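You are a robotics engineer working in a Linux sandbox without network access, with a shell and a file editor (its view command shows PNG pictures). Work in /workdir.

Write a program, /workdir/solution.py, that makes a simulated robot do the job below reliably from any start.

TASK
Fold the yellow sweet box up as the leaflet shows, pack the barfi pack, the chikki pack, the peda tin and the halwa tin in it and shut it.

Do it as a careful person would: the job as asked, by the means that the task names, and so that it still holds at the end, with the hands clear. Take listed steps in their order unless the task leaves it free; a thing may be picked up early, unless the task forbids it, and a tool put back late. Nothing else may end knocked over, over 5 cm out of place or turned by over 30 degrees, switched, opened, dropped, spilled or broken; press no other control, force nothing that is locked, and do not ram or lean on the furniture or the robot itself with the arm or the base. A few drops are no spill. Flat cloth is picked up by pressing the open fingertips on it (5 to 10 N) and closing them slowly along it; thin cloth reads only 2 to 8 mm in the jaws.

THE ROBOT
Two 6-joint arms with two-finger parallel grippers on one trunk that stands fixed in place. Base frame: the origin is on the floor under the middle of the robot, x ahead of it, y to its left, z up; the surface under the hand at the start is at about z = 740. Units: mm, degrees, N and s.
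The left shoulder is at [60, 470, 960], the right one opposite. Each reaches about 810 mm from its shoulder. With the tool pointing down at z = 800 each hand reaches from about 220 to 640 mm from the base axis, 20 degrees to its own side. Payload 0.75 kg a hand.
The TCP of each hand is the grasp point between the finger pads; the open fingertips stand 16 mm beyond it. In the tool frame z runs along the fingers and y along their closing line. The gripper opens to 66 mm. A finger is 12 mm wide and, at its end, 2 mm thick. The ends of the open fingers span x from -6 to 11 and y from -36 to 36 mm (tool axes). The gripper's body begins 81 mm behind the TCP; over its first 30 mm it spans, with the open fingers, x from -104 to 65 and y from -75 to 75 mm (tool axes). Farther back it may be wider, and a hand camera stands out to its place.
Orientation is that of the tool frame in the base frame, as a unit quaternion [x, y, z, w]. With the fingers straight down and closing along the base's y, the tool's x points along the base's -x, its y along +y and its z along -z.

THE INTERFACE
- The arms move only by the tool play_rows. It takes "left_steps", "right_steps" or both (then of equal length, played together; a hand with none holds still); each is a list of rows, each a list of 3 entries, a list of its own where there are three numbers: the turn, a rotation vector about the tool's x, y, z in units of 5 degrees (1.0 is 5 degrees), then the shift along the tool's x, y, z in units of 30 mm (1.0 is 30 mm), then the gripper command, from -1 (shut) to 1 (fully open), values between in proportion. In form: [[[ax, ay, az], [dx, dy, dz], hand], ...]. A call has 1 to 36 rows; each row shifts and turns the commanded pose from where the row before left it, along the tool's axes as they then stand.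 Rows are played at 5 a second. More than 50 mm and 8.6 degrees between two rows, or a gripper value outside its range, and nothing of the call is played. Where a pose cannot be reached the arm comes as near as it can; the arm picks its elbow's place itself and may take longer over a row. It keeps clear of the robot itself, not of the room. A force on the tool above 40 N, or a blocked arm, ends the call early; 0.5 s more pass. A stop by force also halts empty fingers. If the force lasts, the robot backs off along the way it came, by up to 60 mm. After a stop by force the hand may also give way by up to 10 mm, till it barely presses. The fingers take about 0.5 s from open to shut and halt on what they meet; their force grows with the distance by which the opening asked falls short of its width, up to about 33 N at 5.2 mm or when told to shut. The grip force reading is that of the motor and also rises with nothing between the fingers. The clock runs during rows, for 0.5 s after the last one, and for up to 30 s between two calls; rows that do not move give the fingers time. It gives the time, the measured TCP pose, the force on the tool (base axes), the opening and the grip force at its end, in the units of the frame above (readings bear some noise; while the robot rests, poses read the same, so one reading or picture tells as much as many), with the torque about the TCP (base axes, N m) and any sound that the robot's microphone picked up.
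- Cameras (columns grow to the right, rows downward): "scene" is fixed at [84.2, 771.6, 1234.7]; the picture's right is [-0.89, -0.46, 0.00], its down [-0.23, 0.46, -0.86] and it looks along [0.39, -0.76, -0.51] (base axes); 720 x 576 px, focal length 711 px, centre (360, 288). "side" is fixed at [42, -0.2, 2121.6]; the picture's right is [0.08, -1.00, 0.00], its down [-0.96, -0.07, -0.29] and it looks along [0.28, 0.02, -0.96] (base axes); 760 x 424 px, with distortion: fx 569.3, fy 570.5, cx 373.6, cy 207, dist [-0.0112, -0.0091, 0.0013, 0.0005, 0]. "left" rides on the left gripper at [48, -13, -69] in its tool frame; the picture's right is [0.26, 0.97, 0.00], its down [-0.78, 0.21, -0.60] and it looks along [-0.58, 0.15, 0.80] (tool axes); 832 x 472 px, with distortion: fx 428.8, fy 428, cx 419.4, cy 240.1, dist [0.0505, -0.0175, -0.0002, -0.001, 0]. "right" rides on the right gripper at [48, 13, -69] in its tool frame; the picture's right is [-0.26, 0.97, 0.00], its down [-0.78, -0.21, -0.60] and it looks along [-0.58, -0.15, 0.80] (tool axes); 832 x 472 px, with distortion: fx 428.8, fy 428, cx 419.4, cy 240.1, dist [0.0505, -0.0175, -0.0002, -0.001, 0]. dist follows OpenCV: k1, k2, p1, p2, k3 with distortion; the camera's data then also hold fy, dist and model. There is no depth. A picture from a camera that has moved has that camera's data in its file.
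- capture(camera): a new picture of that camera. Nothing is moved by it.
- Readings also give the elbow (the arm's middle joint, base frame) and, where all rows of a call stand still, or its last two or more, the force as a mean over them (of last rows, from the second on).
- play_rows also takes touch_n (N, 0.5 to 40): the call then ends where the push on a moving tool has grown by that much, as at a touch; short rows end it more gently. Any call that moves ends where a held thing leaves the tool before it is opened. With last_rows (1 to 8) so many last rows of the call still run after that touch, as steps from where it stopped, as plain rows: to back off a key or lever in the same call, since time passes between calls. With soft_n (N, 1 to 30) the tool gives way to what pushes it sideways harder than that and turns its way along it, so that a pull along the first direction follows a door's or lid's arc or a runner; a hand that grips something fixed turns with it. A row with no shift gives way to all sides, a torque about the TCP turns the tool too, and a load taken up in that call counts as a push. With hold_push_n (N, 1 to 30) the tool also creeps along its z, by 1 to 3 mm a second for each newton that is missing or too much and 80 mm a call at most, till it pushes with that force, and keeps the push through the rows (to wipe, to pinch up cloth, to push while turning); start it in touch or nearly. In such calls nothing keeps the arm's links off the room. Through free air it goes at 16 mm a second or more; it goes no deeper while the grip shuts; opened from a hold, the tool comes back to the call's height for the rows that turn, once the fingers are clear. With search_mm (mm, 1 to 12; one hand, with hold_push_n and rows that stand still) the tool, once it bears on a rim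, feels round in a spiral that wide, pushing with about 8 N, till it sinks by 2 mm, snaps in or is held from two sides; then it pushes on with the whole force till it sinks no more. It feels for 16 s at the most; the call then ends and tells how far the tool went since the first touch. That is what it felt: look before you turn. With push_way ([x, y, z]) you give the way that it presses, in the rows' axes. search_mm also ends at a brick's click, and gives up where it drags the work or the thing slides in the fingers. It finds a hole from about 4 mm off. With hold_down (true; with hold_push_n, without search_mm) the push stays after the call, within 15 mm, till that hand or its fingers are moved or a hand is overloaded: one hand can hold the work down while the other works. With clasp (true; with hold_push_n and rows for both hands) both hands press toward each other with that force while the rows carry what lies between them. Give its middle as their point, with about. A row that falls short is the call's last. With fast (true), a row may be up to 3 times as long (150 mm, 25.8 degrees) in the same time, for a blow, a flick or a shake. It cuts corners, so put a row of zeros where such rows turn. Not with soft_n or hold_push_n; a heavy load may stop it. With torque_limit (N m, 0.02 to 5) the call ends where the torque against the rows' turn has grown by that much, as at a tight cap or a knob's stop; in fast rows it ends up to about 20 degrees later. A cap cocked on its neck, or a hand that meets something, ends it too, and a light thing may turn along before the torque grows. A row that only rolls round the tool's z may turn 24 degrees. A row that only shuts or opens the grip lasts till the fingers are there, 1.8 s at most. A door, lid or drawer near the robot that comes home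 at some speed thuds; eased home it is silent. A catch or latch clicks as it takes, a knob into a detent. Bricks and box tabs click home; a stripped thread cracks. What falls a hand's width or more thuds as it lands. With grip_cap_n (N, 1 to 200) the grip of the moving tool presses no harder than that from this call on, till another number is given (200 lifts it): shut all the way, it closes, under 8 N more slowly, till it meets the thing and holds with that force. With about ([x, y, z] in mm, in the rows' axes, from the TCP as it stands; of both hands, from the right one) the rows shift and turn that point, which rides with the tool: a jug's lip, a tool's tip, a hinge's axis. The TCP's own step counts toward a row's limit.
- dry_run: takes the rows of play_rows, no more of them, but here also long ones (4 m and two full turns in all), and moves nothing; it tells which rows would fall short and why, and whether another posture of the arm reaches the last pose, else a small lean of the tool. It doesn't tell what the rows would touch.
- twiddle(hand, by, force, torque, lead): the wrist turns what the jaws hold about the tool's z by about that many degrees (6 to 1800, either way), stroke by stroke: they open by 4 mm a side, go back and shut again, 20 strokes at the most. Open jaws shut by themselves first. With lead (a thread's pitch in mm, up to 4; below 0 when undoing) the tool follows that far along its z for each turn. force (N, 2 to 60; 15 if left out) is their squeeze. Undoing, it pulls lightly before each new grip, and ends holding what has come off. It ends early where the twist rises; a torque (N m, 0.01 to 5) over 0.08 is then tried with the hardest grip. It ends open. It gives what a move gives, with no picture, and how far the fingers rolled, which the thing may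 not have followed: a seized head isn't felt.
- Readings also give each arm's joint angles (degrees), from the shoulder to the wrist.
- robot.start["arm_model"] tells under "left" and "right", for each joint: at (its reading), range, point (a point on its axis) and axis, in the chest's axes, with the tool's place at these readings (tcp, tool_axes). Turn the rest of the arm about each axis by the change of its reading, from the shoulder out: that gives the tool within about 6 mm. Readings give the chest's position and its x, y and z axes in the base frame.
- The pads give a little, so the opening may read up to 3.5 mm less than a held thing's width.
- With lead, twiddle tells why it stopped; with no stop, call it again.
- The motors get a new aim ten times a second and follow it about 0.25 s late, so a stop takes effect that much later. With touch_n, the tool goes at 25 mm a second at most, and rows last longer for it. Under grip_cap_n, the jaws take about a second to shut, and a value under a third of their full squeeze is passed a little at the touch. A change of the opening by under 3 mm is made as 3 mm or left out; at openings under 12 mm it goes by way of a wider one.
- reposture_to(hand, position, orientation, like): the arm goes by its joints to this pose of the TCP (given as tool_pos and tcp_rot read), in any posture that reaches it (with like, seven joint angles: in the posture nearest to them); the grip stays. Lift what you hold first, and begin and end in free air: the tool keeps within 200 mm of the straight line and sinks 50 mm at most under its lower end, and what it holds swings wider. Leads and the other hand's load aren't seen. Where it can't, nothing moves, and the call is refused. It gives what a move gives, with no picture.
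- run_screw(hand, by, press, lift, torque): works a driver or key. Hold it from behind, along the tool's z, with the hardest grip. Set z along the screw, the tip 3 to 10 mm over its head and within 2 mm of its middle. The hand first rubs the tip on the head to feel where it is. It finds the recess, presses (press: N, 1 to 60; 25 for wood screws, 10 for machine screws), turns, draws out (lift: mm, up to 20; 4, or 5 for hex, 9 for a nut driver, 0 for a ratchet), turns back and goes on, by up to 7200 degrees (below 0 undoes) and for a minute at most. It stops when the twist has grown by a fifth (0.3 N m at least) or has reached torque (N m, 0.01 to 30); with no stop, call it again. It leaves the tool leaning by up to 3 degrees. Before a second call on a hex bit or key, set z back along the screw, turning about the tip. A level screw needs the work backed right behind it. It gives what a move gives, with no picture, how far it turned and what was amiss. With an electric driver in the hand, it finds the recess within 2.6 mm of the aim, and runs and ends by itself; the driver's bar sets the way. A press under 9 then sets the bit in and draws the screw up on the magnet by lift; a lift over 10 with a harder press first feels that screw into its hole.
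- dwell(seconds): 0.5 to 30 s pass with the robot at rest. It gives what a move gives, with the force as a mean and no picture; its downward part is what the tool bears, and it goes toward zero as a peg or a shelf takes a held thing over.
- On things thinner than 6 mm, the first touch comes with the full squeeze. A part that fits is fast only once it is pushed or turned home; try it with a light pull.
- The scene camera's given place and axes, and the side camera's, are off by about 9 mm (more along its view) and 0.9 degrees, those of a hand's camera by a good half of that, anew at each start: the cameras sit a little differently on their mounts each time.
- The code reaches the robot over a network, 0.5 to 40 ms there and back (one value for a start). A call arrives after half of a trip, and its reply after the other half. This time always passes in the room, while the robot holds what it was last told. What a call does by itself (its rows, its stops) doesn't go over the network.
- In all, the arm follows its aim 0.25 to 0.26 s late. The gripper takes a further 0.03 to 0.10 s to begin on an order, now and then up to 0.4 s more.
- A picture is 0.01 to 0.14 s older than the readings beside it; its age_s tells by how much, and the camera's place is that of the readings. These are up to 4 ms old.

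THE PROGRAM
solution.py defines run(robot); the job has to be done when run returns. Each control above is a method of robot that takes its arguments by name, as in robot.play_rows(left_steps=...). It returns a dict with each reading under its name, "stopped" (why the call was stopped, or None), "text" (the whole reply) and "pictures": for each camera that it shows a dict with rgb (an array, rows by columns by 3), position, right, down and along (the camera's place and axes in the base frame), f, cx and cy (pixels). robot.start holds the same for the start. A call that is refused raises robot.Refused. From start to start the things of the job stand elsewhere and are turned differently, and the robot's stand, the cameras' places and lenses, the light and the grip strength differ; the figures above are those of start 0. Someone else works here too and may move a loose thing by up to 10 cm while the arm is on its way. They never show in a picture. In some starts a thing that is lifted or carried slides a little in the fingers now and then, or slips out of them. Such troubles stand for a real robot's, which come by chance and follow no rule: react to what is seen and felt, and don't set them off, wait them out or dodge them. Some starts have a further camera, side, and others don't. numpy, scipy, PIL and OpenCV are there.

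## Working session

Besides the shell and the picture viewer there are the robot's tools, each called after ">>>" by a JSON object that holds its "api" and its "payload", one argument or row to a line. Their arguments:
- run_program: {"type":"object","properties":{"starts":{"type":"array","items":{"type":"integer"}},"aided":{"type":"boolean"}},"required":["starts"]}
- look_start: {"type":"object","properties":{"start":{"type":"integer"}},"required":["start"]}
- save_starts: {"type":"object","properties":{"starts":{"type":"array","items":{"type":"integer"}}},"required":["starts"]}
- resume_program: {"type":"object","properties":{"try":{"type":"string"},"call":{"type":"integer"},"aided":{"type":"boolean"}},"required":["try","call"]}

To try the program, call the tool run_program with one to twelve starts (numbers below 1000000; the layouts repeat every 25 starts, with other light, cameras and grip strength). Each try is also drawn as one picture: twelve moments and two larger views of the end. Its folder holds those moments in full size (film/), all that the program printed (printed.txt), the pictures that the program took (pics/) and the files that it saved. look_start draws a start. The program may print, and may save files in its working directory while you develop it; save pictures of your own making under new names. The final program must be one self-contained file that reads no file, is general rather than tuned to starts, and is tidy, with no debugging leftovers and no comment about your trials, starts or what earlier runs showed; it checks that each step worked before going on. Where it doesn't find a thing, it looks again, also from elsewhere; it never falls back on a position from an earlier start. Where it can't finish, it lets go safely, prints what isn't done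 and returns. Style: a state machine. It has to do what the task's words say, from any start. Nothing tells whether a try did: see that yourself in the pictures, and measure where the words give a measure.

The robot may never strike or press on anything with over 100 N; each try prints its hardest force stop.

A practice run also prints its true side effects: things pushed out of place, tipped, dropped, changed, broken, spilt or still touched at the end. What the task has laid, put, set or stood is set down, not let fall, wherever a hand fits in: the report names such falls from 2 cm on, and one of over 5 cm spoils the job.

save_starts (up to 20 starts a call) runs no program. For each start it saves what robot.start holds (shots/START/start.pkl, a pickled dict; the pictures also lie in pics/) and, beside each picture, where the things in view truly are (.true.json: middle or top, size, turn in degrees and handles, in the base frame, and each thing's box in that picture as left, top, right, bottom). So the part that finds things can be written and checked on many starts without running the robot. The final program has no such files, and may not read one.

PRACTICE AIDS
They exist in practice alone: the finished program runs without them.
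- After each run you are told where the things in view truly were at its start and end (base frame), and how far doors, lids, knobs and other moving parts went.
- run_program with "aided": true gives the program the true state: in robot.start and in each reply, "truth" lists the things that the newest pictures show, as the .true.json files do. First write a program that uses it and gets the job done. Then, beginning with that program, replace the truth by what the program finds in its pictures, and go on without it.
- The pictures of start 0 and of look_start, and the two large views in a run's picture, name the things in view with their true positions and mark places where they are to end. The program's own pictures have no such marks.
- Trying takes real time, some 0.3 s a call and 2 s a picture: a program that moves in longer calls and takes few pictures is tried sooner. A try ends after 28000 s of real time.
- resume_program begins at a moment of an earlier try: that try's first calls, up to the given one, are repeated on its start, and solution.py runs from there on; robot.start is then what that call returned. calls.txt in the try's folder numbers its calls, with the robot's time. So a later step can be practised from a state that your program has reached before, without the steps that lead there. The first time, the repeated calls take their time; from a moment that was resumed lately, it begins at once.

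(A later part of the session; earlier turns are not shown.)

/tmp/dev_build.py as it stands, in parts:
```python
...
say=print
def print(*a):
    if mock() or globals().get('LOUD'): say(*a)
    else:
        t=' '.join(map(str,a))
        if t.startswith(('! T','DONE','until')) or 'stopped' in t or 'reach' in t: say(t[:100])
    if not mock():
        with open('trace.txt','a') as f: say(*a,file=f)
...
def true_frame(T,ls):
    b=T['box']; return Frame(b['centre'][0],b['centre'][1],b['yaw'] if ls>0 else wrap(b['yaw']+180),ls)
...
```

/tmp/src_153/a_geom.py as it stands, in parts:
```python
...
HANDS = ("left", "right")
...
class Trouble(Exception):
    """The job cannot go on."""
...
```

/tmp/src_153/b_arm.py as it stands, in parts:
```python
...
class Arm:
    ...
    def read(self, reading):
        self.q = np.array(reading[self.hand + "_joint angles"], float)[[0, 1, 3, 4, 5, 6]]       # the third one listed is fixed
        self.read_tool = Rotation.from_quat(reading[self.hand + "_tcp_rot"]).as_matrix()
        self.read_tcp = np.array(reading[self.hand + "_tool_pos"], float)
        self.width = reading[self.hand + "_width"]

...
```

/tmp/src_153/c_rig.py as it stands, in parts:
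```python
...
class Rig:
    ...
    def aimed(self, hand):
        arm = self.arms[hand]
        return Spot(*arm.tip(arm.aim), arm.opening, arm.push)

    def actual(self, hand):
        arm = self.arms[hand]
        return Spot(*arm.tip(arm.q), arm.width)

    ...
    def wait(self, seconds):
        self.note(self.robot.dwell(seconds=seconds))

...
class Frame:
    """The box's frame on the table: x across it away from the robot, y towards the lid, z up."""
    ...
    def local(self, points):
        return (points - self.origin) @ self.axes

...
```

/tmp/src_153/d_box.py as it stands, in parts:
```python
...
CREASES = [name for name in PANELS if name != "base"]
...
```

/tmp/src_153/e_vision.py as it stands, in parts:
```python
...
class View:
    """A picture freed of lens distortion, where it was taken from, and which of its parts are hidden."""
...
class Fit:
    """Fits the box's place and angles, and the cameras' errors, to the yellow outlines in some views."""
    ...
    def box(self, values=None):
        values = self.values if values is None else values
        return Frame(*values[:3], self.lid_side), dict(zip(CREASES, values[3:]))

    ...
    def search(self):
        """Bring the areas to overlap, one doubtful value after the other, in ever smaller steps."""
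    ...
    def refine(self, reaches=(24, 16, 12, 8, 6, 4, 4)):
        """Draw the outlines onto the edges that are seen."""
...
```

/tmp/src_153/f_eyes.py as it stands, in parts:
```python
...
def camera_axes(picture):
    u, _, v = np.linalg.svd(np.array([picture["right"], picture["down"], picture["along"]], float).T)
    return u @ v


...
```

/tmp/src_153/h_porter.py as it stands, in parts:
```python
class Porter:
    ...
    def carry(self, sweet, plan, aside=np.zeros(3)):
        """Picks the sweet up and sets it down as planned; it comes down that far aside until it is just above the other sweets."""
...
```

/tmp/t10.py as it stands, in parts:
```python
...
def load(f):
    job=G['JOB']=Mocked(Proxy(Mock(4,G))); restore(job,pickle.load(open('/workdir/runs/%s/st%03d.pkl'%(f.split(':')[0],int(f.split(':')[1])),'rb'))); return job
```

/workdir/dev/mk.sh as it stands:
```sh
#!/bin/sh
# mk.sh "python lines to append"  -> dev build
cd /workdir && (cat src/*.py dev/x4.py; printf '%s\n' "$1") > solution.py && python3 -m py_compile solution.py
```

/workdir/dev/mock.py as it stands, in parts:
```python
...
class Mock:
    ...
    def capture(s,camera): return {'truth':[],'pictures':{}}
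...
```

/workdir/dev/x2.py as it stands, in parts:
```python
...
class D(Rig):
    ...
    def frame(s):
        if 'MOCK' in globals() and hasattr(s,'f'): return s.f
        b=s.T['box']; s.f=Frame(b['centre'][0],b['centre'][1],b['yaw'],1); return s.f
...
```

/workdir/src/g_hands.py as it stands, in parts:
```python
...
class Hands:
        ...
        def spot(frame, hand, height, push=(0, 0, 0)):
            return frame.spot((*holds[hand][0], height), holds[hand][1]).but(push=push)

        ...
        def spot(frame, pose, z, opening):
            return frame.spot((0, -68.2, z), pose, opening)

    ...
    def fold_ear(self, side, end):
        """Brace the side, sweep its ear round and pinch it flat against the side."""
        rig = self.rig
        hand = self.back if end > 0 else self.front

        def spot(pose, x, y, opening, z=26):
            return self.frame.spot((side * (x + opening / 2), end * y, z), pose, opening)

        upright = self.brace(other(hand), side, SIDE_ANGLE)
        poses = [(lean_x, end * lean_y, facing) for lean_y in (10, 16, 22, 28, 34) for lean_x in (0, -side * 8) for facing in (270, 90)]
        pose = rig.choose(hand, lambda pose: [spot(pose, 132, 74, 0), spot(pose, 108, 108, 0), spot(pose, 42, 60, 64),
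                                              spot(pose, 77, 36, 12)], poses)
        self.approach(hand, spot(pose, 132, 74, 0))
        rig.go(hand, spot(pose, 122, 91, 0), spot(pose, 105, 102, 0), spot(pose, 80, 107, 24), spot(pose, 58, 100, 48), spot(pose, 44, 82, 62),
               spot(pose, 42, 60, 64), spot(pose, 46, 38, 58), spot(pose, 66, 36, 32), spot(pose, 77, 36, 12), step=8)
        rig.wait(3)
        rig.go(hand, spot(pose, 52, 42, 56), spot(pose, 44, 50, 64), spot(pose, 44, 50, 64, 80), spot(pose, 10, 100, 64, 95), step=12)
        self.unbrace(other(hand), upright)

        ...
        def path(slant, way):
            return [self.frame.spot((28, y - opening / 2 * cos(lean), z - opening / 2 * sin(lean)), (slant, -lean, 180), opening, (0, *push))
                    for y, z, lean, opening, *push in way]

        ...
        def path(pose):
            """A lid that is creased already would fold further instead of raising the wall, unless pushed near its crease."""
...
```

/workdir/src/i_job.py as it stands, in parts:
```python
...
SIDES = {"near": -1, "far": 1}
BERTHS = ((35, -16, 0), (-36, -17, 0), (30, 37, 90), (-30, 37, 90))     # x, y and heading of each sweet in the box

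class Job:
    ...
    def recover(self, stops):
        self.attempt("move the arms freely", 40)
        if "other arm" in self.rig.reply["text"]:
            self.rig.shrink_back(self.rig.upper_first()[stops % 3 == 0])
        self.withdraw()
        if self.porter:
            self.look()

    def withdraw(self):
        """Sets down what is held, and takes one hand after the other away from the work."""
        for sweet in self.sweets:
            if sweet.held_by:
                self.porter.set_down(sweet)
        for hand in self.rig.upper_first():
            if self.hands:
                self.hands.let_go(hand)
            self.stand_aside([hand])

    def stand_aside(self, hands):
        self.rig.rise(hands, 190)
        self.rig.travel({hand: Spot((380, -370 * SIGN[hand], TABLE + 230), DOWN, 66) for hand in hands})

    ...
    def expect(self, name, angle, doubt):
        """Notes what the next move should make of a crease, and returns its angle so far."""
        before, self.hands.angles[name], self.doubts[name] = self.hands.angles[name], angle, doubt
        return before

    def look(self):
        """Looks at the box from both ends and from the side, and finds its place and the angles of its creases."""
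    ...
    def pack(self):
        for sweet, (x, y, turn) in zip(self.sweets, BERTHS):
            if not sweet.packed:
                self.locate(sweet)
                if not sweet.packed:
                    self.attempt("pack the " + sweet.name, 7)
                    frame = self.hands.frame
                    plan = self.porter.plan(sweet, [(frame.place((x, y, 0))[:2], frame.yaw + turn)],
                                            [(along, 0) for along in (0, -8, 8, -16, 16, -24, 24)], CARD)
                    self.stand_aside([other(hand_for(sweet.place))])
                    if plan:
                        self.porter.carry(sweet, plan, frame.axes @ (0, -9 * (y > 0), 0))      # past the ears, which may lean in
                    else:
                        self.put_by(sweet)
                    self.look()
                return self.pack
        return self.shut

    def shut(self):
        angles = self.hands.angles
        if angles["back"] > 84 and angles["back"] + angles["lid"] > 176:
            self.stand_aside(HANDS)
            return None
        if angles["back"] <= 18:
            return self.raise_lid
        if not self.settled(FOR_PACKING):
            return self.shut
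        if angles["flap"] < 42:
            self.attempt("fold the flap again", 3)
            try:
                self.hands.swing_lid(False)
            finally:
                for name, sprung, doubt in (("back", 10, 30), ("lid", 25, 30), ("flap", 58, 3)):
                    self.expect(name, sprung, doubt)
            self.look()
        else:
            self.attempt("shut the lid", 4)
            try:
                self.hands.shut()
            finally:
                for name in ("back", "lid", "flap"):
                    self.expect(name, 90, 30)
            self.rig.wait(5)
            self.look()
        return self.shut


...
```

```bash
cd /workdir; ls -d runs/15[3-9]_* runs/160_* | tr '\n' ' '; echo; grep -v '!call' runs/157_start217/trace.txt | cut -c1-190 | sed -n '/== fold_back/,$p'; cat src/c_rig.py
```

```text
runs/153_start206 runs/153_start207 runs/153_start208 runs/153_start209 runs/153_start210 runs/153_start211 runs/153_start212 runs/153_start213 runs/153_start214 runs/153_start215 runs/154_start1351 runs/154_start216 runs/154_start217 runs/154_start218 runs/154_start219 runs/154_start220 runs/154_start221 runs/154_start222 runs/154_start223 runs/154_start224 runs/154_start4427 runs/154_start9004 runs/155_start217 runs/156_start217 runs/157_start217 runs/158_start217 runs/159_start217 runs/160_start217 
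363 == fold_back t=906
373 look 0.99 [398 60 -0] e-2.7,-3.0,-0.4 ffe=90(90) nfe=90(90)
387 look 0.98 [398 60 -0] e-1.9,-3.7,-0.3 fl=24(26) fs=89(89)
403 look 0.99 [397 59 -1] e-1.7,-3.7,0.2 to=90(79) in=90(100) ba=4(3) li=3(3) fl=61(59) fbe=78(89) nbe=84(88)
403 == fold_wings t=1010
417 look 0.94 [397 60 -1] e-1.7,-3.2,0.3 fbe=91(89) nw=28(29)
431 look 0.93 [396 60 -1] e-1.9,-3.5,-0.4 fbe=88(89) fw=9(9)
445 look 0.96 [395 61 -2] e-2.6,-2.9,0.1 fbe=92(89) fw=31(34)
478 look 0.99 [397 61 -3] e-2.3,-2.7,-0.4 fw=89(90) nw=96(95)
498 look 0.99 [397 62 -3] e-2.1,-3.1,-0.4 fw=96(96)
498 == raise_lid t=1257
508 look 0.96 [372 -15 -0] e-2.2,-2.6,-0.5 ba=7(6) fbe=123(88) nbe=89(88)
522 look 0.98 [371 -14 -1] e-3.0,-2.2,0.3 ba=29(28) fbe=99(89)
522 == pack t=1326
525 peer barfi [ 455. -350.] 0.4:[ 456. -350.   70.] e [-0.9 -0.6] -1 z 11.0 t 0
530 above barfi 2.5:[-0.3 -0.3] -0
543 look 0.98 [372 -14 -1] e-2.2,-2.9,0.3 fbe=89(89)
547 peer barfi [406.   1.] 1.1:[404.   2. 179.] e [-3.1 -3.3] 0 z 14.0 t 0
550 peer chikk [ 650. -400.] 0.7:[ 650. -400.  100.] e [-2.9  0.2] 0 z 10.0 t 0
557 above chikk 3.5:[1.9 0.9] 0
571 look 0.99 [371 -14 -1] e-2.7,-2.9,0.3 fbe=93(89)
574 peer chikk [336.   4.] 1.5:[336.  -1.   0.] e [-1.7 -2.4] 1 z 13.0 t 0
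579 peer peda  [541. 403.] 0.2:[542. 403.   2.] e [-1.1 -3.6]  z 11.0 t 0
585 above peda  0.2:[-0.6  0.9] -13
599 look 0.98 [373 -14 -1] e-1.8,-2.1,-0.1 fs=86(88) fbe=87(89)
603 peer peda  [401. -51.] 2.1:[ 403.  -52. -104.] e [-0.9 -1.5]  z 14.0 t 0
607 peer halwa [582. 281.] 0.3:[582. 280.   1.] e [-3.1 -3.4]  z 11.0 t 0
614 above halwa 1.3:[0.5 2.8] -11
628 look 0.99 [373 -14 -1] e-1.8,-2.0,-0.1
631 peer halwa [342. -51.] 0.7:[342. -55.  11.] e [-2.8 -0.8]  z 14.0 t 0
631 == shut t=1604
659 look 0.97 [376 -10 -1] e-2.1,-2.5,-0.4 ba=90(89) li=90(91) fl=69(89) fs=92(89) fbe=71(90) ns=92(89) nbe=86(90)
DONE 660 t=1686 {'bring the box to its place of work': 6, 'prise up the far side': 2, 'fold the far side': 2, 'prise up the far wing': 2, 'fold the far wing': 2}


class Spot:
    """Where a hand is to be: the point between its fingertips, its axes, its opening and its push (N)."""

    def __init__(self, tip, tool, opening, push=(0.0, 0.0, 0.0)):
        self.tip, self.tool, self.opening = np.asarray(tip, float), tool, float(opening)
        self.push = np.asarray(push, float)

    def but(self, shift=(0, 0, 0), opening=None, push=None):
        return Spot(self.tip + shift, self.tool, self.opening if opening is None else opening,
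                    self.push if push is None else push)

    def towards(self, end, part):
        turn = rot_vector(self.tool.T @ end.tool)
        return Spot(self.tip + (end.tip - self.tip) * part, self.tool @ rot(turn * part),
                    self.opening + (end.opening - self.opening) * part, self.push + (end.push - self.push) * part)

    def rows_to(self, end, step):
        turn = np.linalg.norm(rot_vector(self.tool.T @ end.tool))
        return int(max(np.linalg.norm(end.tip - self.tip) / step, turn / 5, np.linalg.norm(end.push - self.push) / 8,
                       abs(end.opening - self.opening) / 25)) + 1

    def points(self):
        return self.tip + hand_points(self.opening) @ self.tool.T

    def distance(self, points):
        return distance_to_hand(points, self.tip, self.tool, self.opening).min()


class Rig:
    """Both arms: moves them through spots and keeps their readings."""

    def __init__(self, robot):
        self.robot = robot
        self.reply, self.clicks = robot.start, 0
        self.arms = {hand: Arm(hand, robot.start) for hand in HANDS}

    def aimed(self, hand):
        arm = self.arms[hand]
        return Spot(*arm.tip(arm.aim), arm.opening, arm.push)

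    def actual(self, hand):
        arm = self.arms[hand]
        return Spot(*arm.tip(arm.q), arm.width)

    def line_steps(self, paths, step):
        """Joint angles, opening and push, row by row, for hands that pass through their spots in time together."""
        spots = {hand: [self.aimed(hand)] + list(path) for hand, path in paths.items()}
        steps = {hand: [] for hand in paths}
        for k in range(max(len(path) for path in paths.values())):
            legs = {hand: (path[min(k, len(path) - 1)], path[min(k + 1, len(path) - 1)]) for hand, path in spots.items()}
            count = max(start.rows_to(end, step) for start, end in legs.values())
            for hand, (start, end) in legs.items():
                arm = self.arms[hand]
                for i in range(1, count + 1):
                    spot = start.towards(end, i / count)
                    q = arm.joints_for(spot.tip, spot.tool, steps[hand][-1][0] if steps[hand] else arm.aim)
                    steps[hand].append((q, spot.opening, spot.push))
        return steps

    def joint_steps(self, hand, spot, swerve):
        """The same for a hand whose joints all turn evenly, except that it keeps its height, keeps off the stand
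        and swerves that far to its own side."""
        arm, start = self.arms[hand], self.aimed(hand)
        change = arm.joints_for(spot.tip, spot.tool) - arm.aim
        count = int(max(np.linalg.norm(spot.tip - start.tip) / 30, np.abs(change[3:]).sum() / 7, np.abs(change[:3]).sum() / 4)) + 1
        count, steps = count + swerve // 15, []
        for part in np.arange(1, count + 1) / count:
            q = arm.aim + change * part
            passed, bow = Spot(*arm.tip(q), spot.opening), sin(180 * part)
            shift = np.array([max(0.0, BENCH + 30 * bow - passed.points()[:, 0].min()), -SIGN[hand] * swerve * bow,
                              max(0.0, min(start.tip[2], spot.tip[2]) - passed.tip[2])])
            steps.append((arm.joints_for(passed.tip + shift, passed.tool, q) if np.abs(shift).max() > 1 else q, spot.opening, spot.push))
        return steps

    def steps_past(self, hand, spot):
        """Joint steps that swerve no more than it takes to keep off the other hand."""
        resting = self.aimed(other(hand)).points()
        least = min(12.0, spot.distance(resting) - 3, self.aimed(hand).distance(resting) - 3)
        for swerve in (0, 30, 60, 90):
            steps = self.joint_steps(hand, spot, swerve)
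            if all(Spot(*self.arms[hand].tip(q), opening).distance(resting) > least for q, opening, _ in steps):
                break
        return steps

    def play(self, steps, free=False, loaded=False, **options):
        """Plays the steps. Card that slips from between the fingers stops the robot too: unless loaded, it goes on from there."""
        count, done = max(len(path) for path in steps.values()) + 1, 0
        while done < count:
            rows = {hand + "_steps": [self.arms[hand].row(*path[min(i, len(path) - 1)])
                                      for i in range(done, min(count, done + 36))] for hand, path in steps.items()}
            self.note(self.robot.play_rows(**rows, **options))
            why = self.reply["stopped"] or ("out of reach" in self.reply["text"] and "a pose was out of reach")
            if not why:
                done += 36
                continue
            holding = {hand: [(arm.aim, arm.opening, arm.push)] for hand, arm in self.arms.items() if hand not in steps and arm.push.any()}
            for arm in self.arms.values():
                arm.adopt()
            slip = re.search(r"row (\d+).*held thing left", why)
            if loaded or not slip:
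                raise Stopped(why)
            if holding:
                self.play(holding)
            done = min(done + int(slip[1]), count - 1)
        for hand in steps:
            if free and not self.arms[hand].lost:
                self.arms[hand].learn(0.3)

    def move(self, paths, step=20.0, **options):
        self.play(self.line_steps(paths, step), **options)

    def go(self, hand, *spots, **options):
        self.move({hand: spots}, **options)

    def sink(self, hand, most):
        """Push down harder, by so many newtons at most, till the hand is as low as it was sent; True if it gets there."""
        spot = self.aimed(hand)
        for more in range(3, most + 1, 3):
            if self.actual(hand).tip[2] > spot.tip[2] + 0.5:
                self.go(hand, spot.but(push=spot.push - more * UP))
        return self.actual(hand).tip[2] < spot.tip[2] + 3

    def rise(self, hands, height):
        """Stop pushing, then go straight up until the fingertips are that high above the table."""
        spots = {hand: self.aimed(hand).but(push=(0, 0, 0)) for hand in hands}
        paths = {hand: [spot, spot.but(UP * (TABLE + height - spot.tip[2]))] for hand, spot in spots.items()
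                 if spot.tip[2] < TABLE + height - 5}
        if paths:
            self.move(paths)

    def upper_first(self):
        return sorted(HANDS, key=lambda hand: -self.actual(hand).tip[2])

    def shrink_back(self, hand):
        """Straight away from the other hand: arms that are too close may move in no other way."""
        own, others = (spot.tip - 150 * spot.tool[:, 2] for spot in (self.actual(hand), self.actual(other(hand))))
        way = np.maximum(own - others, (-np.inf, -np.inf, 0))
        self.go(hand, self.actual(hand).but(29 * way / np.linalg.norm(way), self.arms[hand].opening), step=15)

    def travel(self, spots):
        """Through free air, joint by joint."""
        self.play({hand: self.joint_steps(hand, spot, 0) if len(spots) > 1 else self.steps_past(hand, spot)
                   for hand, spot in spots.items()}, free=True)
        for hand in spots:
            arm = self.arms[hand]
            if arm.lost:
                tcp, tool = arm.commanded
                with suppress(self.robot.Refused):      # then it is tried again after the next way
                    self.note(self.robot.reposture_to(hand=hand, position=tcp.tolist(),
                                                      orientation=Rotation.from_matrix(tool).as_quat().tolist()))
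                    arm.lost = False

    def room(self, hand, spots, others=(), enough=-np.inf):
        """The least that the spots leave to the joints' ends, the table, the other things and the stand, which the robot
        guards by its readings."""
        arm, least, q = self.arms[hand], np.inf, np.zeros(6)
        for spot in spots:
            points, q = spot.points(), q + wrap(arm.joints_for(spot.tip, spot.tool) - q)
            wrist, tool, _, _ = forward(hand, q)
            as_read = wrist + TO_TIP * tool[:, 2] + (points - spot.tip) @ spot.tool @ tool.T
            least = min(least, joint_room(q), points[48:, 2].min() - TABLE - 8, points[:, 0].min() - BENCH + 7,
                        as_read[:, 0].min() - BENCH, *(spot.distance(body) - 5 for body in others))
            if least <= enough:
                break
        return least

    def choose(self, hand, spots_for, choices, others=None, least=-np.inf, ample=12.0):
        """The earliest of the choices whose spots leave ample room, else the one that leaves most, if that is enough."""
        others = [self.aimed(other(hand)).points()] if others is None else others
        best = (least, None)
        for choice in choices:
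            room = self.room(hand, spots_for(choice), others, best[0])
            if room > best[0]:
                best = (room, choice)
            if room > ample:
                break
        return best[1]

    def wait(self, seconds):
        self.note(self.robot.dwell(seconds=seconds))

    def note(self, reply):
        self.reply = reply
        self.clicks += reply["text"].count("click")
        for arm in self.arms.values():
            arm.read(reply)


class Frame:
    """The box's frame on the table: x across it away from the robot, y towards the lid, z up."""

    def __init__(self, x, y, yaw, lid_side):
        self.origin = np.array([x, y, TABLE])
        self.yaw, self.lid_side = yaw, lid_side
        self.axes = rot_z(yaw) @ np.diag([1.0, lid_side, 1.0])

    def place(self, points):
        return self.origin + np.asarray(points, float) @ self.axes.T

    def local(self, points):
        return (points - self.origin) @ self.axes

    def towards(self, end, part):
        x, y, _ = self.origin + (end.origin - self.origin) * part
        return Frame(x, y, self.yaw + (end.yaw - self.yaw) * part, self.lid_side)

    def tool(self, lean_x, lean_y, facing):
        return rot_z(self.yaw) @ attitude(lean_x, lean_y * self.lid_side, facing * self.lid_side)

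    def spot(self, point, pose, opening=0.0, push=(0, 0, 0)):
        return Spot(self.place(point), self.tool(*pose), opening, self.axes @ push)
```

```bash
cd /workdir; ls runs/154_start217 | head; ls runs/154_start217/pics | tail -12; cat /tmp/looks.py; cat /tmp/sheet.py; python3 /tmp/sheet.py runs/154_start217 runs/154_start221
```

```text
calls.txt
film
film.png
pics
printed.txt
solution.py
781_left.json
781_left.png
782_right.json
782_right.png
783_scene.json
783_scene.png
799_left.json
799_left.png
800_right.json
800_right.png
801_scene.json
801_scene.png
import sys,glob,os
from PIL import Image, ImageDraw
r,which,lo,hi=sys.argv[1],int(sys.argv[2]),int(sys.argv[3]),int(sys.argv[4])
nums=sorted(int(os.path.basename(f).split('_')[0]) for f in glob.glob(r+'/pics/*_scene.png'))
nums=[n for n in nums if lo<=n<=hi and glob.glob('%s/pics/%03d_*.png'%(r,n-which))]
W,H=250,200
o=Image.new('RGB',(W*5,H*((len(nums)+4)//5)))
for k,n in enumerate(nums):
    im=Image.open(glob.glob('%s/pics/%03d_*.png'%(r,n-which))[0]).convert('RGB').crop((182,0,682,400)).resize((W,H))
    ImageDraw.Draw(im).text((3,3),'#%d'%n,fill='white'); o.paste(im,(W*(k%5),H*(k//5)))
o.save('v/chk.png'); print(nums)
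import sys,glob,re,os
from PIL import Image, ImageDraw
import numpy as np, cv2
runs=sys.argv[1:]
W,H=250,200
o=Image.new('RGB',(W*5,H*2*((len(runs)+4)//5)))
for k,r in enumerate(runs):
    sc=sorted(glob.glob(r+'/pics/*_scene.png'),key=lambda f:int(os.path.basename(f).split('_')[0]))
    nums=[int(os.path.basename(f).split('_')[0]) for f in sc]
    def pic(n,which):
        return Image.open(glob.glob('%s/pics/%03d_*.png'%(r,n-which))[0]).convert('RGB')
    which=1 if int(r.split('start')[1])%25 not in (1,13,17,19,22) else 2
    def reds(im):
        h=cv2.cvtColor(np.array(im),cv2.COLOR_RGB2HSV)[100:330,280:560]
        return ((h[...,0]>45)&(h[...,0]<80)&(h[...,1]>90)).sum()
    pre=next(n for n in nums[::-1][1:] if reds(pic(n,which))>300) if any(reds(pic(n,which))>300 for n in nums[::-1][1:4]) else nums[-2]
    for j,n in enumerate((pre,nums[-1])):
        im=pic(n,which).crop((232,20,632,340)).resize((W,H))
        ImageDraw.Draw(im).text((3,3),'%s #%d'%(r.split('start')[1],n),fill='white')
        o.paste(im,(W*(k%5),H*(2*(k//5)+j)))
o.save('v/chk.png')
```

View /workdir/v/chk.png

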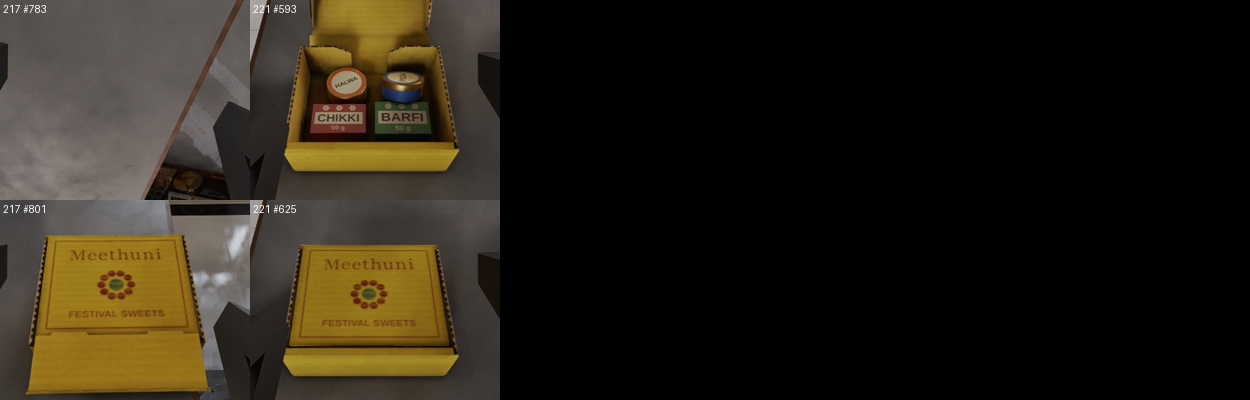

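```bash
cd /workdir; for r in runs/1[3-6]*_start*; do [ -f $r/trace.txt ] && grep -q '^DONE' $r/trace.txt && grep -q '== shut' $r/trace.txt && grep ' look ' $r/trace.txt | tail -1 | awk '{printf "%s ", $3}'; done; echo; cat runs/154_start217/printed.txt | cut -c1-200; cat runs/154_start217/pics/799_left.json | head -c 900; echo; cat src/a_geom.py | sed -n 1,40p; ls dev
```

```text
0.95 0.96 0.96 0.95 0.98 0.98 0.94 0.99 0.98 0.97 0.92 0.94 0.98 0.99 0.97 0.99 0.99 0.93 0.97 0.99 0.95 0.98 0.98 0.97 0.94 0.99 0.96 0.97 0.99 0.97 0.99 0.97 0.91 0.99 
Starting the step 'fold back' over: stopped in row 9 (left hand): the force on the tool passed its limit at 40 N (the readings are from after the stop); the commanded pose is now the measured one
Starting the step 'fold back' over: stopped in row 3 (right hand): the force on the tool passed its limit at 40 N (the readings are from after the stop); the commanded pose is now the measured one
Starting the step 'shut' over: stopped in row 5 (right hand): the force on the tool passed its limit at 40 N (the readings are from after the stop); the commanded pose is now the measured one
The box is folded, packed and shut.
{"position": [383.0, 170.2, 1021.6], "right": [-0.9998, -0.0111, 0.0183], "down": [-0.0182, 0.8902, -0.4551], "along": [-0.0113, -0.4553, -0.8902], "f": 428.8, "cx": 419.4, "cy": 240.1, "fy": 428.0, "dist": [0.0505, -0.0175, -0.0002, -0.001, 0], "model": "radial", "age_s": 0.03}
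"""Folds the sweet box up as its leaflet shows, packs the four sweets in it and shuts it.

A model of the creased blank is fitted to the cameras' pictures. It first tells how far the arms are off their readings,
and after each step where the box stands and how far each crease is folded. The states are the methods of Job.
Units: mm, degrees and N.
"""
import itertools
import re
from collections import Counter
from contextlib import suppress

import cv2
import numpy as np
from scipy.optimize import least_squares
from scipy.spatial.distance import cdist
from scipy.spatial.transform import Rotation

TABLE = 740.0
HANDS = ("left", "right")
SIGN = {"left": -1, "right": 1}
DOWN = np.diag([-1.0, 1.0, -1.0])
UP = np.array([0.0, 0.0, 1.0])
BENCH = 177.0           # the hands keep ahead of this x, clear of the robot's own stand
LEAFLET = 580.0         # and, over the box, short of the leaflet, which slopes back from beyond this x


class Trouble(Exception):
    """The job cannot go on."""


class Stopped(Exception):
    """The robot broke off a move."""


def other(hand):
    return HANDS[1 - HANDS.index(hand)]


# ---------------------------------------------------------------- geometry

ag.py
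base0.py
cam0.py
e0.py
e1.py
e10.py
e11.py
e12.py
e13.py
e14.py
e15.py
e16.py
e17.py
e18.py
e19.py
e2.py
e20.py
e21.py
e22.py
e23.py
e24.py
e25.py
e26.py
e27.py
e28.py
e29.py
e3.py
e30.py
e31.py
e4.py
e40.py
e41.py
e42.py
e43.py
e44.py
e45.py
e46.py
e47.py
e48.py
e49.py
e5.py
e50.py
e51.py
e6.py
e7.py
e8.py
e9.py
fit0.py
g.py
jfit.py
k0.py
kin.py
lay.py
lib.py
lk.py
mk.sh
mock.py
mont.py
ov.py
p1.py
p2.py
peers.py
r2.py
r3.py
r4.py
r5.py
r6.py
reach.py
scan.py
scan2.py
t5.py
tab.py
truth.py
x2.py
x3.py
x4.py
x_motion.py
```

```bash
cd /workdir; cat src/*.py > /tmp/sol.py; cat > /tmp/fin.py <<'E'
import sys,json,glob,re
sys.path.insert(0,'/tmp')
from sol import *
from PIL import Image
def views(r,n):
    V=[]
    for k,name in ((n-2,'left'),(n-1,'right'),(n,'scene')):
        p=json.load(open('%s/pics/%03d_%s.json'%(r,k,name))); p['rgb']=np.array(Image.open('%s/pics/%03d_%s.png'%(r,k,name)).convert('RGB'))
        v=View(p,np.array(p['position'],float),camera_axes(p),(9,3) if name!='scene' else (9,.9))
        if name!='scene':
            v.hidden[330:,:]=1
        V.append(v)
    return V
for r,n,fr in (('runs/154_start217',801,(375,-5,0,-1)),('runs/154_start221',625,(370,0,0,1))):
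    V=views(r,n)[:2]
    shut={k:90. for k in CREASES}
    locked=("front", "top", "inner", "near front ear", "far front ear")
    f=Fit(V,Frame(*fr),shut,(8,8,4),{k:(30 if k in('back','lid','flap') else 2) for k in CREASES if k not in locked}); f.search(); f.refine((40,30,24,16,12,8,6,4,4))
    print(r,round(f.agreement,2),{k:round(v) for k,v in f.box()[1].items() if k in('front','top','inner','back','lid')})
    g=Fit(V,Frame(*fr),{**shut,'front':65,'top':25,'inner':80},(8,8,4),{k:(30 if k in('back','lid','flap','front','top','inner') else 2) for k in CREASES}); g.search(); g.refine((40,30,24,16,12,8,6,4,4))
    print(r,round(g.agreement,2),{k:round(v) for k,v in g.box()[1].items() if k in('front','top','inner','back','lid')})
E
python3 /tmp/fin.py
```

```text
runs/154_start217 0.63 {'front': 90, 'top': 90, 'inner': 90, 'back': 32, 'lid': 102}
runs/154_start217 0.88 {'front': 49, 'top': 17, 'inner': 97, 'back': 84, 'lid': 96}
runs/154_start221 0.96 {'front': 90, 'top': 90, 'inner': 90, 'back': 89, 'lid': 92}
runs/154_start221 0.95 {'front': 89, 'top': 38, 'inner': 81, 'back': 89, 'lid': 92}
```

```bash
cd /workdir; cat > /tmp/setdown.py <<'E'
import glob,re,sys,numpy as np
Z=[]
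for r in sorted(sum((glob.glob('runs/'+a+'_start*') for a in sys.argv[1:]),[])):
    try: L=open(r+'/log.txt').read().split('\n')
    except: continue
    out=[]
    for i,l in enumerate(L):
        if 'pack.carry.release' in l:
            j=i-1
            while not L[j].startswith('   '): j-=1
            k=j-1
            while not L[k].startswith('   '): k-=1
            z=float(re.findall(r'-?\d+\.?\d*',L[j])[-1]); z0=float(re.findall(r'-?\d+\.?\d*',L[k])[-1]); out.append('%.1f/%.1f'%(z0,z)); Z.append(z)
    print(r[5:],*out)
print(np.percentile(Z,[0,5,50,95,100]))
E
python3 /tmp/setdown.py 161 151 157 147 143; grep -n -B12 -A3 'pack.carry.release' runs/161_start221/log.txt | tail -18
```

```text
143_start119 2.9/-0.5 2.2/-0.6 0.0/-1.3 -1.0/-0.8
143_start120 1.1/-0.1 0.7/0.5 1.3/0.3 0.4/0.4
143_start121 1.3/-0.5 -3.1/-0.9 3.1/-0.9 4.3/-0.8
143_start122 3.1/-3.2
143_start123 -3.1/-0.4 3.5/-0.1 -1.2/-0.8 0.6/-1.2
143_start124 2.3/0.6 0.6/-0.1 1.6/0.1 2.1/0.3
147_start122
151_start122 1.8/-0.5 4.1/5.2 3.5/-1.8 -0.2/-1.7
151_start126 3.2/-0.1 -0.1/0.1 -0.9/-1.0 -1.4/-1.3
151_start127 1.8/-0.4 1.2/4.4 2.4/-0.1 1.0/-0.3
151_start138 0.8/0.0 0.5/2.6 -0.3/-1.2 -2.3/1.9
151_start142 0.6/-0.2 2.7/7.3 0.8/-1.8 -0.3/-1.7
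151_start144 2.8/-1.6 -1.1/-1.5 2.2/-1.0 -0.2/-1.0
157_start217 1.2/-1.1 1.0/1.0 -4.4/-0.6 -3.4/-0.7
161_start122 5.6/-1.1 3.9/-0.0 3.4/12.5 0.3/-1.3
161_start144 -0.5/-0.8 1.5/-0.8 -1.3/-1.2 -2.8/-1.1
161_start217 0.0/0.2 -1.4/0.6 -1.6/-0.9 -1.2/-1.0
161_start221 3.7/-1.6 -0.7/-0.4 0.9/0.8 5.0/0.5
[-3.2  -1.7  -0.5   4.04 12.5 ]
852-      l e[-1.5 -1.2  1.9]
--
883-524 play pack.carry l F[0 0 3] w66 g0 r F[ 3 -1 -2] w66 g0
884-      l e[ 0.  -2.4  0.3]
885-525 play pack.carry l F[-4  1  3] w48 g11 r F[ 3  0 -2] w66 g0
886-      l e[-0.6 -1.9 -0.4]
887-526 play pack.carry l F[ 0 -1  0] w48 g10 r F[ 3  0 -1] w66 g0
888-      l e[-3.1  0.4 -1.7]
889-527 play pack.carry l F[ 6 -9 -4] w48 g11 r F[ 1  1 -1] w66 g0
890-      l e[-4.1 -0.7  0.8]
891-528 play pack.carry l F[ 0 -1  3] w48 g10 r F[2 1 0] w66 g0
892-      l e[-3.1 -1.7  5. ]
893-529 play pack.carry l F[-4  3  3] w48 g10 r F[1 1 0] w66 g0
894-      l e[-3.9 -0.3  0.5]
895:530 play pack.carry.release l F[ 0 -2 -5] w56 g0 r F[2 1 0] w66 g0
896-      l e[-1.4 -2.8  1.6]
897-531 play look.part.rise l F[ 0 -2 -5] w56 g0 r F[1 0 0] w66 g0
898-      l e[-2.3 -1.7  2. ]
```

```bash
cd /workdir; show(){ grep -n 'pack.carry.release' $1/log.txt | sed -n $2p | cut -d: -f1 | xargs -I{} sh -c "sed -n \$(({}-18)),\$(({}+1))p $1/log.txt" | paste - - | cut -c1-130; }; show runs/161_start122 3; grep -A12 'peer peda' runs/161_start122/trace.txt | grep -v '!call' | tail -14 | cut -c1-150; show runs/151_start142 2;  grep 'chikk' runs/151_start142/trace.txt | tail -4 | cut -c1-150
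```

```text
464 play carry.approach.travel l F[-4  2  0] w66 g0 r F[ 2  0 -2] w66 g0	      l e[1.  0.6 1. ]
465 play pack.carry.approach l F[1 0 4] w66 g0 r F[ 1  0 -2] w66 g0	      l e[-2.3  1.2  1.6]
466 capt carry.still.take {'camera': 'left'}	467 capt still.offset.take {'camera': 'left'}
468 play pack.carry l F[ 1 -1  4] w66 g0 r F[ 2  0 -2] w66 g0	      l e[ 0.1 -0.3 -0.3]
469 play pack.carry l F[-2  0  2] w49 g10 r F[ 1  0 -1] w66 g0	      l e[-0.9 -0.7 -1.8]
470 play pack.carry l F[-8 11  0] w48 g13 r F[ 1  0 -1] w66 g0	      l e[-0.1  4.2  3.3]
471 play pack.carry l F[-5  6  1] w48 g12 r F[ 2  1 -1] w66 g0	      l e[1.1 0.6 1.3]
472 play pack.carry l F[-8 11  6] w48 g13 r F[ 1  0 -2] w66 g0	      l e[1.  1.3 3.4]
473 play pack.carry l F[-4  7 14] w48 g12 r F[ 2  1 -1] w66 g0	      l e[ 2.3  4.1 12.5]
474 play pack.carry.release l F[ 3 -4 -4] w56 g0 r F[1 0 0] w66 g0	      l e[ 0.1 -0.5 -3.1]
190 look 0.92 [403 18 3] e-3.0,0.2,0.5 fs=87(87) ns=87(88) nfe=97(99)
206 look 0.93 [405 22 4] e-2.2,0.9,-0.0 nfe=101(99) nbe=113(95)
--
461 peer peda  [381. 289.] 0.3:[382. 289.  -3.] e [-1.4 -0.7]  z 11.0 t 0
466 above peda  1.0:[-1.8  3.7] -8
480 look 0.98 [371 -17 -0] e-2.6,0.6,-0.1 nbe=99(95)
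484 peer peda  [401. -54.] 2.1:[ 405.  -58. -104.] e [-0.9  2. ]  z 14.0 t 0
488 peer halwa [600. 263.] 1.2:[601. 263.  -1.] 34.2:[621. 461.  -2.] e [-0.4  0.8]  z 11.0 t 0
495 above halwa 1.6:[-2.7 -0.4] 2
509 look 0.98 [370 -17 0] e-2.8,0.7,0.0 nbe=92(93)
512 peer halwa [341. -54.] 0.7:[341. -55. -25.] 23.0:[261. -59.  -4.] e [-3.1  1.3]  z 14.0 t 0
512 == shut t=1320
542 look 0.99 [375 -13 -1] e-2.0,0.4,0.3 ba=88(88) li=105(92) fl=90(87) fs=92(90) fbe=85(90) ns=92(90) nbe=85(89)
DONE 543 t=1401 {'bring the box to its place of work': 3, 'prise up the far wing': 2}
      r e[-1.   1.3 -4.2]	533 play carry.approach.travel l F[ 4 -1 -2] w66 g0 r F[-15  -2  -1] w66 g0
534 play carry.approach.travel l F[ 3 -1  0] w66 g0 r F[5 1 2] w66 g0	      r e[ 1.8 -0.  -1.4]
535 play pack.carry.approach l F[ 4 -2 -1] w66 g0 r F[3 1 2] w66 g0	      r e[0.5 0.7 2.2]
536 capt carry.still.take {'camera': 'right'}	537 capt still.offset.take {'camera': 'right'}
538 play pack.carry l F[ 3 -1 -1] w66 g0 r F[-16  -3   3] w66 g0	      r e[-0.9  0.9  1.3]
539 play pack.carry l F[2 0 0] w66 g0 r F[6 1 2] w40 g10	      r e[-1.3  1.  -0.2]
540 play pack.carry l F[ 3 -1 -1] w66 g0 r F[-6 -8  0] w40 g10	      r e[-3.9 -0.5  2.6]
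541 play pack.carry l F[ 3 -1  0] w66 g0 r F[-1 -3  2] w40 g11	      r e[-2.   0.1  2.7]
542 play pack.carry l F[ 3 -1 -1] w66 g0 r F[-2 -4 13] w40 g10	      r e[-1.  -0.4  7.3]
543 play pack.carry.release l F[ 2 -1  0] w66 g0 r F[ 1  2 -5] w47 g0	      r e[-1.2  2.7 -5.5]
74 peer chikk [ 650. -399.] 1.1:[ 649. -400.  100.] e [-4.4  0. ] 0 z 10.0 t 0
529 peer chikk [ 649. -400.] 0.9:[ 650. -400.  100.] e [-3.5 -0.3] 0 z 10.0 t 0
536 above chikk 1.0:[2.7 1.5] 0
552 peer chikk [336.   5.] 1.5:[332.   4.   1.] e [-0.7 -2.9] 2 z 13.0 t 0
```

```bash
cd /workdir; ls runs/161_start122/st4*.pkl runs/151_start142/st5*.pkl; cat > /tmp/p1.py <<'E'
STRICT=0
UNTIL='shut'
def prepare(job):
    go=job.rig.go
    def g(hand,*a,**k):
        go(hand,*a,**k)
        w=[s for s in job.sweets if s.held_by]
        if w:
            R=job.rig.robot; R.fresh=set()
            for cam in (hand,'scene'): R.capture(camera=cam)
            T=R.T; f=true_frame(T,job.hands.frame.lid_side); t=T[w[0].name]
            say(w[0].name[:5],w[0].name in R.fresh,f.local(np.array(t['centre'])).round(1),'tilt',t['tilt'],'hand',job.hands.frame.local(job.rig.actual(hand).tip).round(1),'aim',job.hands.frame.local(job.rig.aimed(hand).tip).round(1),'barfi',f.local(np.array(T['barfi pack']['centre'])).round(1))
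    job.rig.go=g
E
sh dev/mk.sh "RESUME='161_start122:458'
$(cat /tmp/p1.py)"
```

```text
runs/151_start142/st501.pkl
runs/151_start142/st522.pkl
runs/151_start142/st526.pkl
runs/151_start142/st549.pkl
runs/151_start142/st552.pkl
runs/151_start142/st577.pkl
runs/151_start142/st580.pkl
runs/161_start122/st406.pkl
runs/161_start122/st427.pkl
runs/161_start122/st430.pkl
runs/161_start122/st454.pkl
runs/161_start122/st457.pkl
runs/161_start122/st480.pkl
runs/161_start122/st484.pkl
```

```bash
cd /workdir; sh dev/mk.sh "RESUME='161_start122:457'
$(cat /tmp/p1.py)"
```

```text
(no output)
```

>>> {"api": "resume_program", "payload": {
  "try": "161_start122",
  "call": 457,
  "aided": true
}}

```text
start 122: the program ran to its end; ended at 1320 s after 71 calls; force stops 0; side effects: none; picture: runs/162_start122/film.png
truly, at the start (base frame, mm): yellow sweet box middle [469.0, -41.0, 741.0], turned -175.0 degrees; barfi pack middle [353.0, -370.0, 751.0], turned 134.0 degrees; yellow sweet box inside top [469.0, -42.0, 743.0], turned -175.0 degrees; chikki pack middle [471.0, -476.0, 750.0], turned 173.0 degrees; peda tin middle [383.0, 290.0, 751.0], turned 2.0 degrees; halwa tin middle [601.0, 262.0, 751.0], turned -42.0 degrees; yellow sweet box right front ear middle [354.0, 47.0, 741.0], turned to -0.0 degrees (shut 90.0, open 0.0); yellow sweet box wall top middle [458.0, 85.0, 741.0], turned to -0.0 degrees (shut 90.0, open 0.0); yellow sweet box inner wall middle [456.0, 113.0, 741.0], turned to -0.0 degrees (shut 90.0, open 0.0); yellow sweet box front wall middle [461.0, 56.0, 741.0], turned to -0.0 degrees (shut 90.0, open 0.0); yellow sweet box right side middle [362.0, -50.0, 741.0], turned to -0.0 degrees (shut 90.0, open 0.0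); yellow sweet box left front ear middle [567.0, 66.0, 741.0], turned to -0.0 degrees (shut 90.0, open 0.0); yellow sweet box right back ear middle [371.0, -146.0, 741.0], turned to 0.0 degrees (shut 90.0, open 0.0); yellow sweet box right lid wing middle [390.0, -241.0, 741.0], turned to 0.0 degrees (shut 90.0, open 0.0); yellow sweet box left side middle [576.0, -31.0, 741.0], turned to -0.0 degrees (shut 90.0, open 0.0); yellow sweet box back wall middle [478.0, -138.0, 741.0], turned to -0.0 degrees (shut 90.0, open 0.0)
truly, at the end (base frame, mm): yellow sweet box middle [373.0, -18.0, 741.0], turned 180.0 degrees; barfi pack middle [410.0, 2.0, 754.0], turned 179.0 degrees; yellow sweet box inside top [373.0, -20.0, 743.0], turned 180.0 degrees; chikki pack middle [336.0, -1.0, 753.0], turned 179.0 degrees; peda tin middle [408.0, -58.0, 754.0], turned -11.0 degrees; halwa tin middle [345.0, -61.0, 754.0], turned -42.0 degrees; yellow sweet box right back ear middle [320.0, -87.0, 767.0], turned to 89.2 degrees (shut 90.0, open 0.0); yellow sweet box back wall middle [373.0, -112.0, 754.0], turned to 29.9 degrees (shut 90.0, open 0.0); yellow sweet box left back ear middle [426.0, -85.0, 767.0], turned to 93.3 degrees (shut 90.0, open 0.0); yellow sweet box lid middle [373.0, -193.0, 799.0], turned to -0.9 degrees (shut 90.0, open 0.0); yellow sweet box right lid wing middle [297.0, -186.0, 817.0], turned to 92.2 degrees (shut 90.0, open 0.0); yellow sweet box right side middle [292.0, -18.0, 767.0], turned to 89.6 degrees (shut 90.0, open 0.0); yellow sweet box left lid wing middle [450.0, -186.0, 817.0], turned to 89.5 degrees (shut 90.0, open 0.0); yellow sweet box left side middle [455.0, -19.0, 767.0], turned to 89.8 degrees (shut 90.0, open 0.0); yellow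 sweet box wall top middle [374.0, 50.0, 792.0], turned to 93.4 degrees (shut 90.0, open 0.0); yellow sweet box lid flap middle [373.0, -251.0, 852.0], turned to 59.1 degrees (shut 90.0, open 0.0)
truly, parts that move: yellow sweet box right front ear turns from 90 (shut) to 0 (open) degrees: -0 at the start, -70.8 to 172 on the way, 89.6 at the end; yellow sweet box wall top turns from 90 (shut) to 0 (open) degrees: -0 at the start, -0 to 94.8 on the way, 93.4 at the end; yellow sweet box inner wall turns from 90 (shut) to 0 (open) degrees: -0 at the start, -0 to 136.4 on the way, 85.8 at the end; yellow sweet box front wall turns from 90 (shut) to 0 (open) degrees: -0 at the start, -0.2 to 90.6 on the way, 89.5 at the end; yellow sweet box right side turns from 90 (shut) to 0 (open) degrees: -0 at the start, -0 to 158.5 on the way, 89.6 at the end; yellow sweet box left front ear turns from 90 (shut) to 0 (open) degrees: -0 at the start, -67 to 172 on the way, 89.6 at the end; yellow sweet box right back ear turns from 90 (shut) to 0 (open) degrees: 0 at the start, -70.8 to 167 on the way, 89.2 at the end; yellow sweet box right lid wing turns from 90 (shut) to 0 (open) degrees: 0 at the start, 0 to 164.6 on the way, 92.2 at the end
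peda  True [30. 30. 33.] tilt 5 hand [30.1 31.9 43.8] aim [30.  29.4 40.8] barfi [ 36. -20.  14.]
peda  True [30. 36. 25.] tilt 5 hand [30.9 38.8 36.2] aim [30.  38.4 35.1] barfi [ 36. -20.  14.]
peda  True [31. 37. 14.] tilt 0 hand [31.5 39.4 25. ] aim [30.  38.4 22.1] barfi [ 36. -20.  14.]
peda  True [32. 39. 14.] tilt 0 hand [32.9 42.6 19.9] aim [30.  38.4  8.1] barfi [ 36. -20.  14.]
halwa True [-31.  36.  47.] tilt 0 hand [-30.4  32.4  37.9] aim [-30.   28.7  39.1] barfi [ 36. -20.  14.]
halwa True [-27.  43.  43.] tilt 0 hand [-27.4  39.4  33. ] aim [-30.   37.7  33.4] barfi [ 36. -20.  14.]
halwa True [-28.  41.  29.] tilt 0 hand [-27.7  38.1  20.2] aim [-30.   37.7  20.4] barfi [ 36. -20.  14.]
halwa True [-30.  40.  14.] tilt 0 hand [-29.2  37.    4.2] aim [-30.   37.7   6.4] barfi [ 36. -20.  14.]
until 528
```

```bash
cd /workdir; python3 - <<'E'
import re
p='src/g_hands.py'; s=open(p).read()
s=s.replace("""spot(pose, 77, 36, 12), step=8)
        rig.wait(3)
""","""spot(pose, 77, 36, 12), step=8)
        if end > 0:         # a back ear that springs out again would jam the back wall
            rig.wait(0.8)
""")
open(p,'w').write(s)
p='src/i_job.py'; s=open(p).read()
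s=s.replace("(30, 37, 90), (-30, 37, 90))","(30, 39.5, 90), (-30, 39.5, 90))")
s=s.replace("frame.axes @ (0, -9 * (y > 0), 0))","frame.axes @ (0, -11 * (y > 0), 0))")
s=s.replace("""        if angles["back"] > 84 and angles["back"] + angles["lid"] > 176:
            self.stand_aside(HANDS)
            return None
""","""        if angles["back"] > 84 and angles["back"] + angles["lid"] > 176:
            return self.finish
""")
s=s.replace("""            self.look()
        return self.shut


def run""","""            self.look()
        return self.shut

    def finish(self):
        \"\"\"A last look, which doesn't take it for granted that the front wall has stayed locked.\"\"\"
        self.locked = ()
        for name in ("front", "top", "inner"):
            self.expect(name, 90, 30)
        self.look()
        if self.hands.angles["front"] < 78:
            raise Trouble("the front wall has come open")
        self.stand_aside(HANDS)


def run""")
open(p,'w').write(s)
E
sed -n '/def finish/,$p' src/i_job.py; cat >> /tmp/fin.py <<'E'
    for flo in ((8,8,4),):
        g=Fit(views(r,n),Frame(*fr),shut,flo,{k:(30 if k in('front','top','inner') else 2) for k in CREASES}); g.search(); g.refine((40,30,24,16,12,8,6,4,4))
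        print('finish',r,round(g.agreement,2),{k:round(v) for k,v in g.box()[1].items() if k in('front','top','inner','back','lid')})
E
python3 /tmp/fin.py
```

```text
    def finish(self):
        """A last look, which doesn't take it for granted that the front wall has stayed locked."""
        self.locked = ()
        for name in ("front", "top", "inner"):
            self.expect(name, 90, 30)
        self.look()
        if self.hands.angles["front"] < 78:
            raise Trouble("the front wall has come open")
        self.stand_aside(HANDS)


def run(robot):
    job = Job(robot)
    try:
        job.work()
    except Exception as trouble:
        print("Stopped in the step '%s': %s." % (job.step(), trouble))
        print("Not packed: %s. The box is not shut." % (", ".join(sweet.name for sweet in job.sweets if not sweet.packed) or "nothing"))
        try:
            job.withdraw()
        except (Stopped, robot.Refused):
            print("The hands could not be taken clear.")
    else:
        print("The box is folded, packed and shut.")
runs/154_start217 0.63 {'front': 90, 'top': 90, 'inner': 90, 'back': 32, 'lid': 102}
runs/154_start217 0.88 {'front': 49, 'top': 17, 'inner': 97, 'back': 84, 'lid': 96}
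finish runs/154_start217 0.91 {'front': 45, 'top': 52, 'inner': 67, 'back': 89, 'lid': 92}
runs/154_start221 0.96 {'front': 90, 'top': 90, 'inner': 90, 'back': 89, 'lid': 92}
runs/154_start221 0.95 {'front': 89, 'top': 38, 'inner': 81, 'back': 89, 'lid': 92}
finish runs/154_start221 0.92 {'front': 86, 'top': 67, 'inner': 122, 'back': 89, 'lid': 91}
```

```bash
cd /workdir; sed -i 's/angles\["front"\] < 78:/angles["front"] < 72:/' src/i_job.py; sh dev/mk.sh "STRICT=0"
```

```text
(no output)
```

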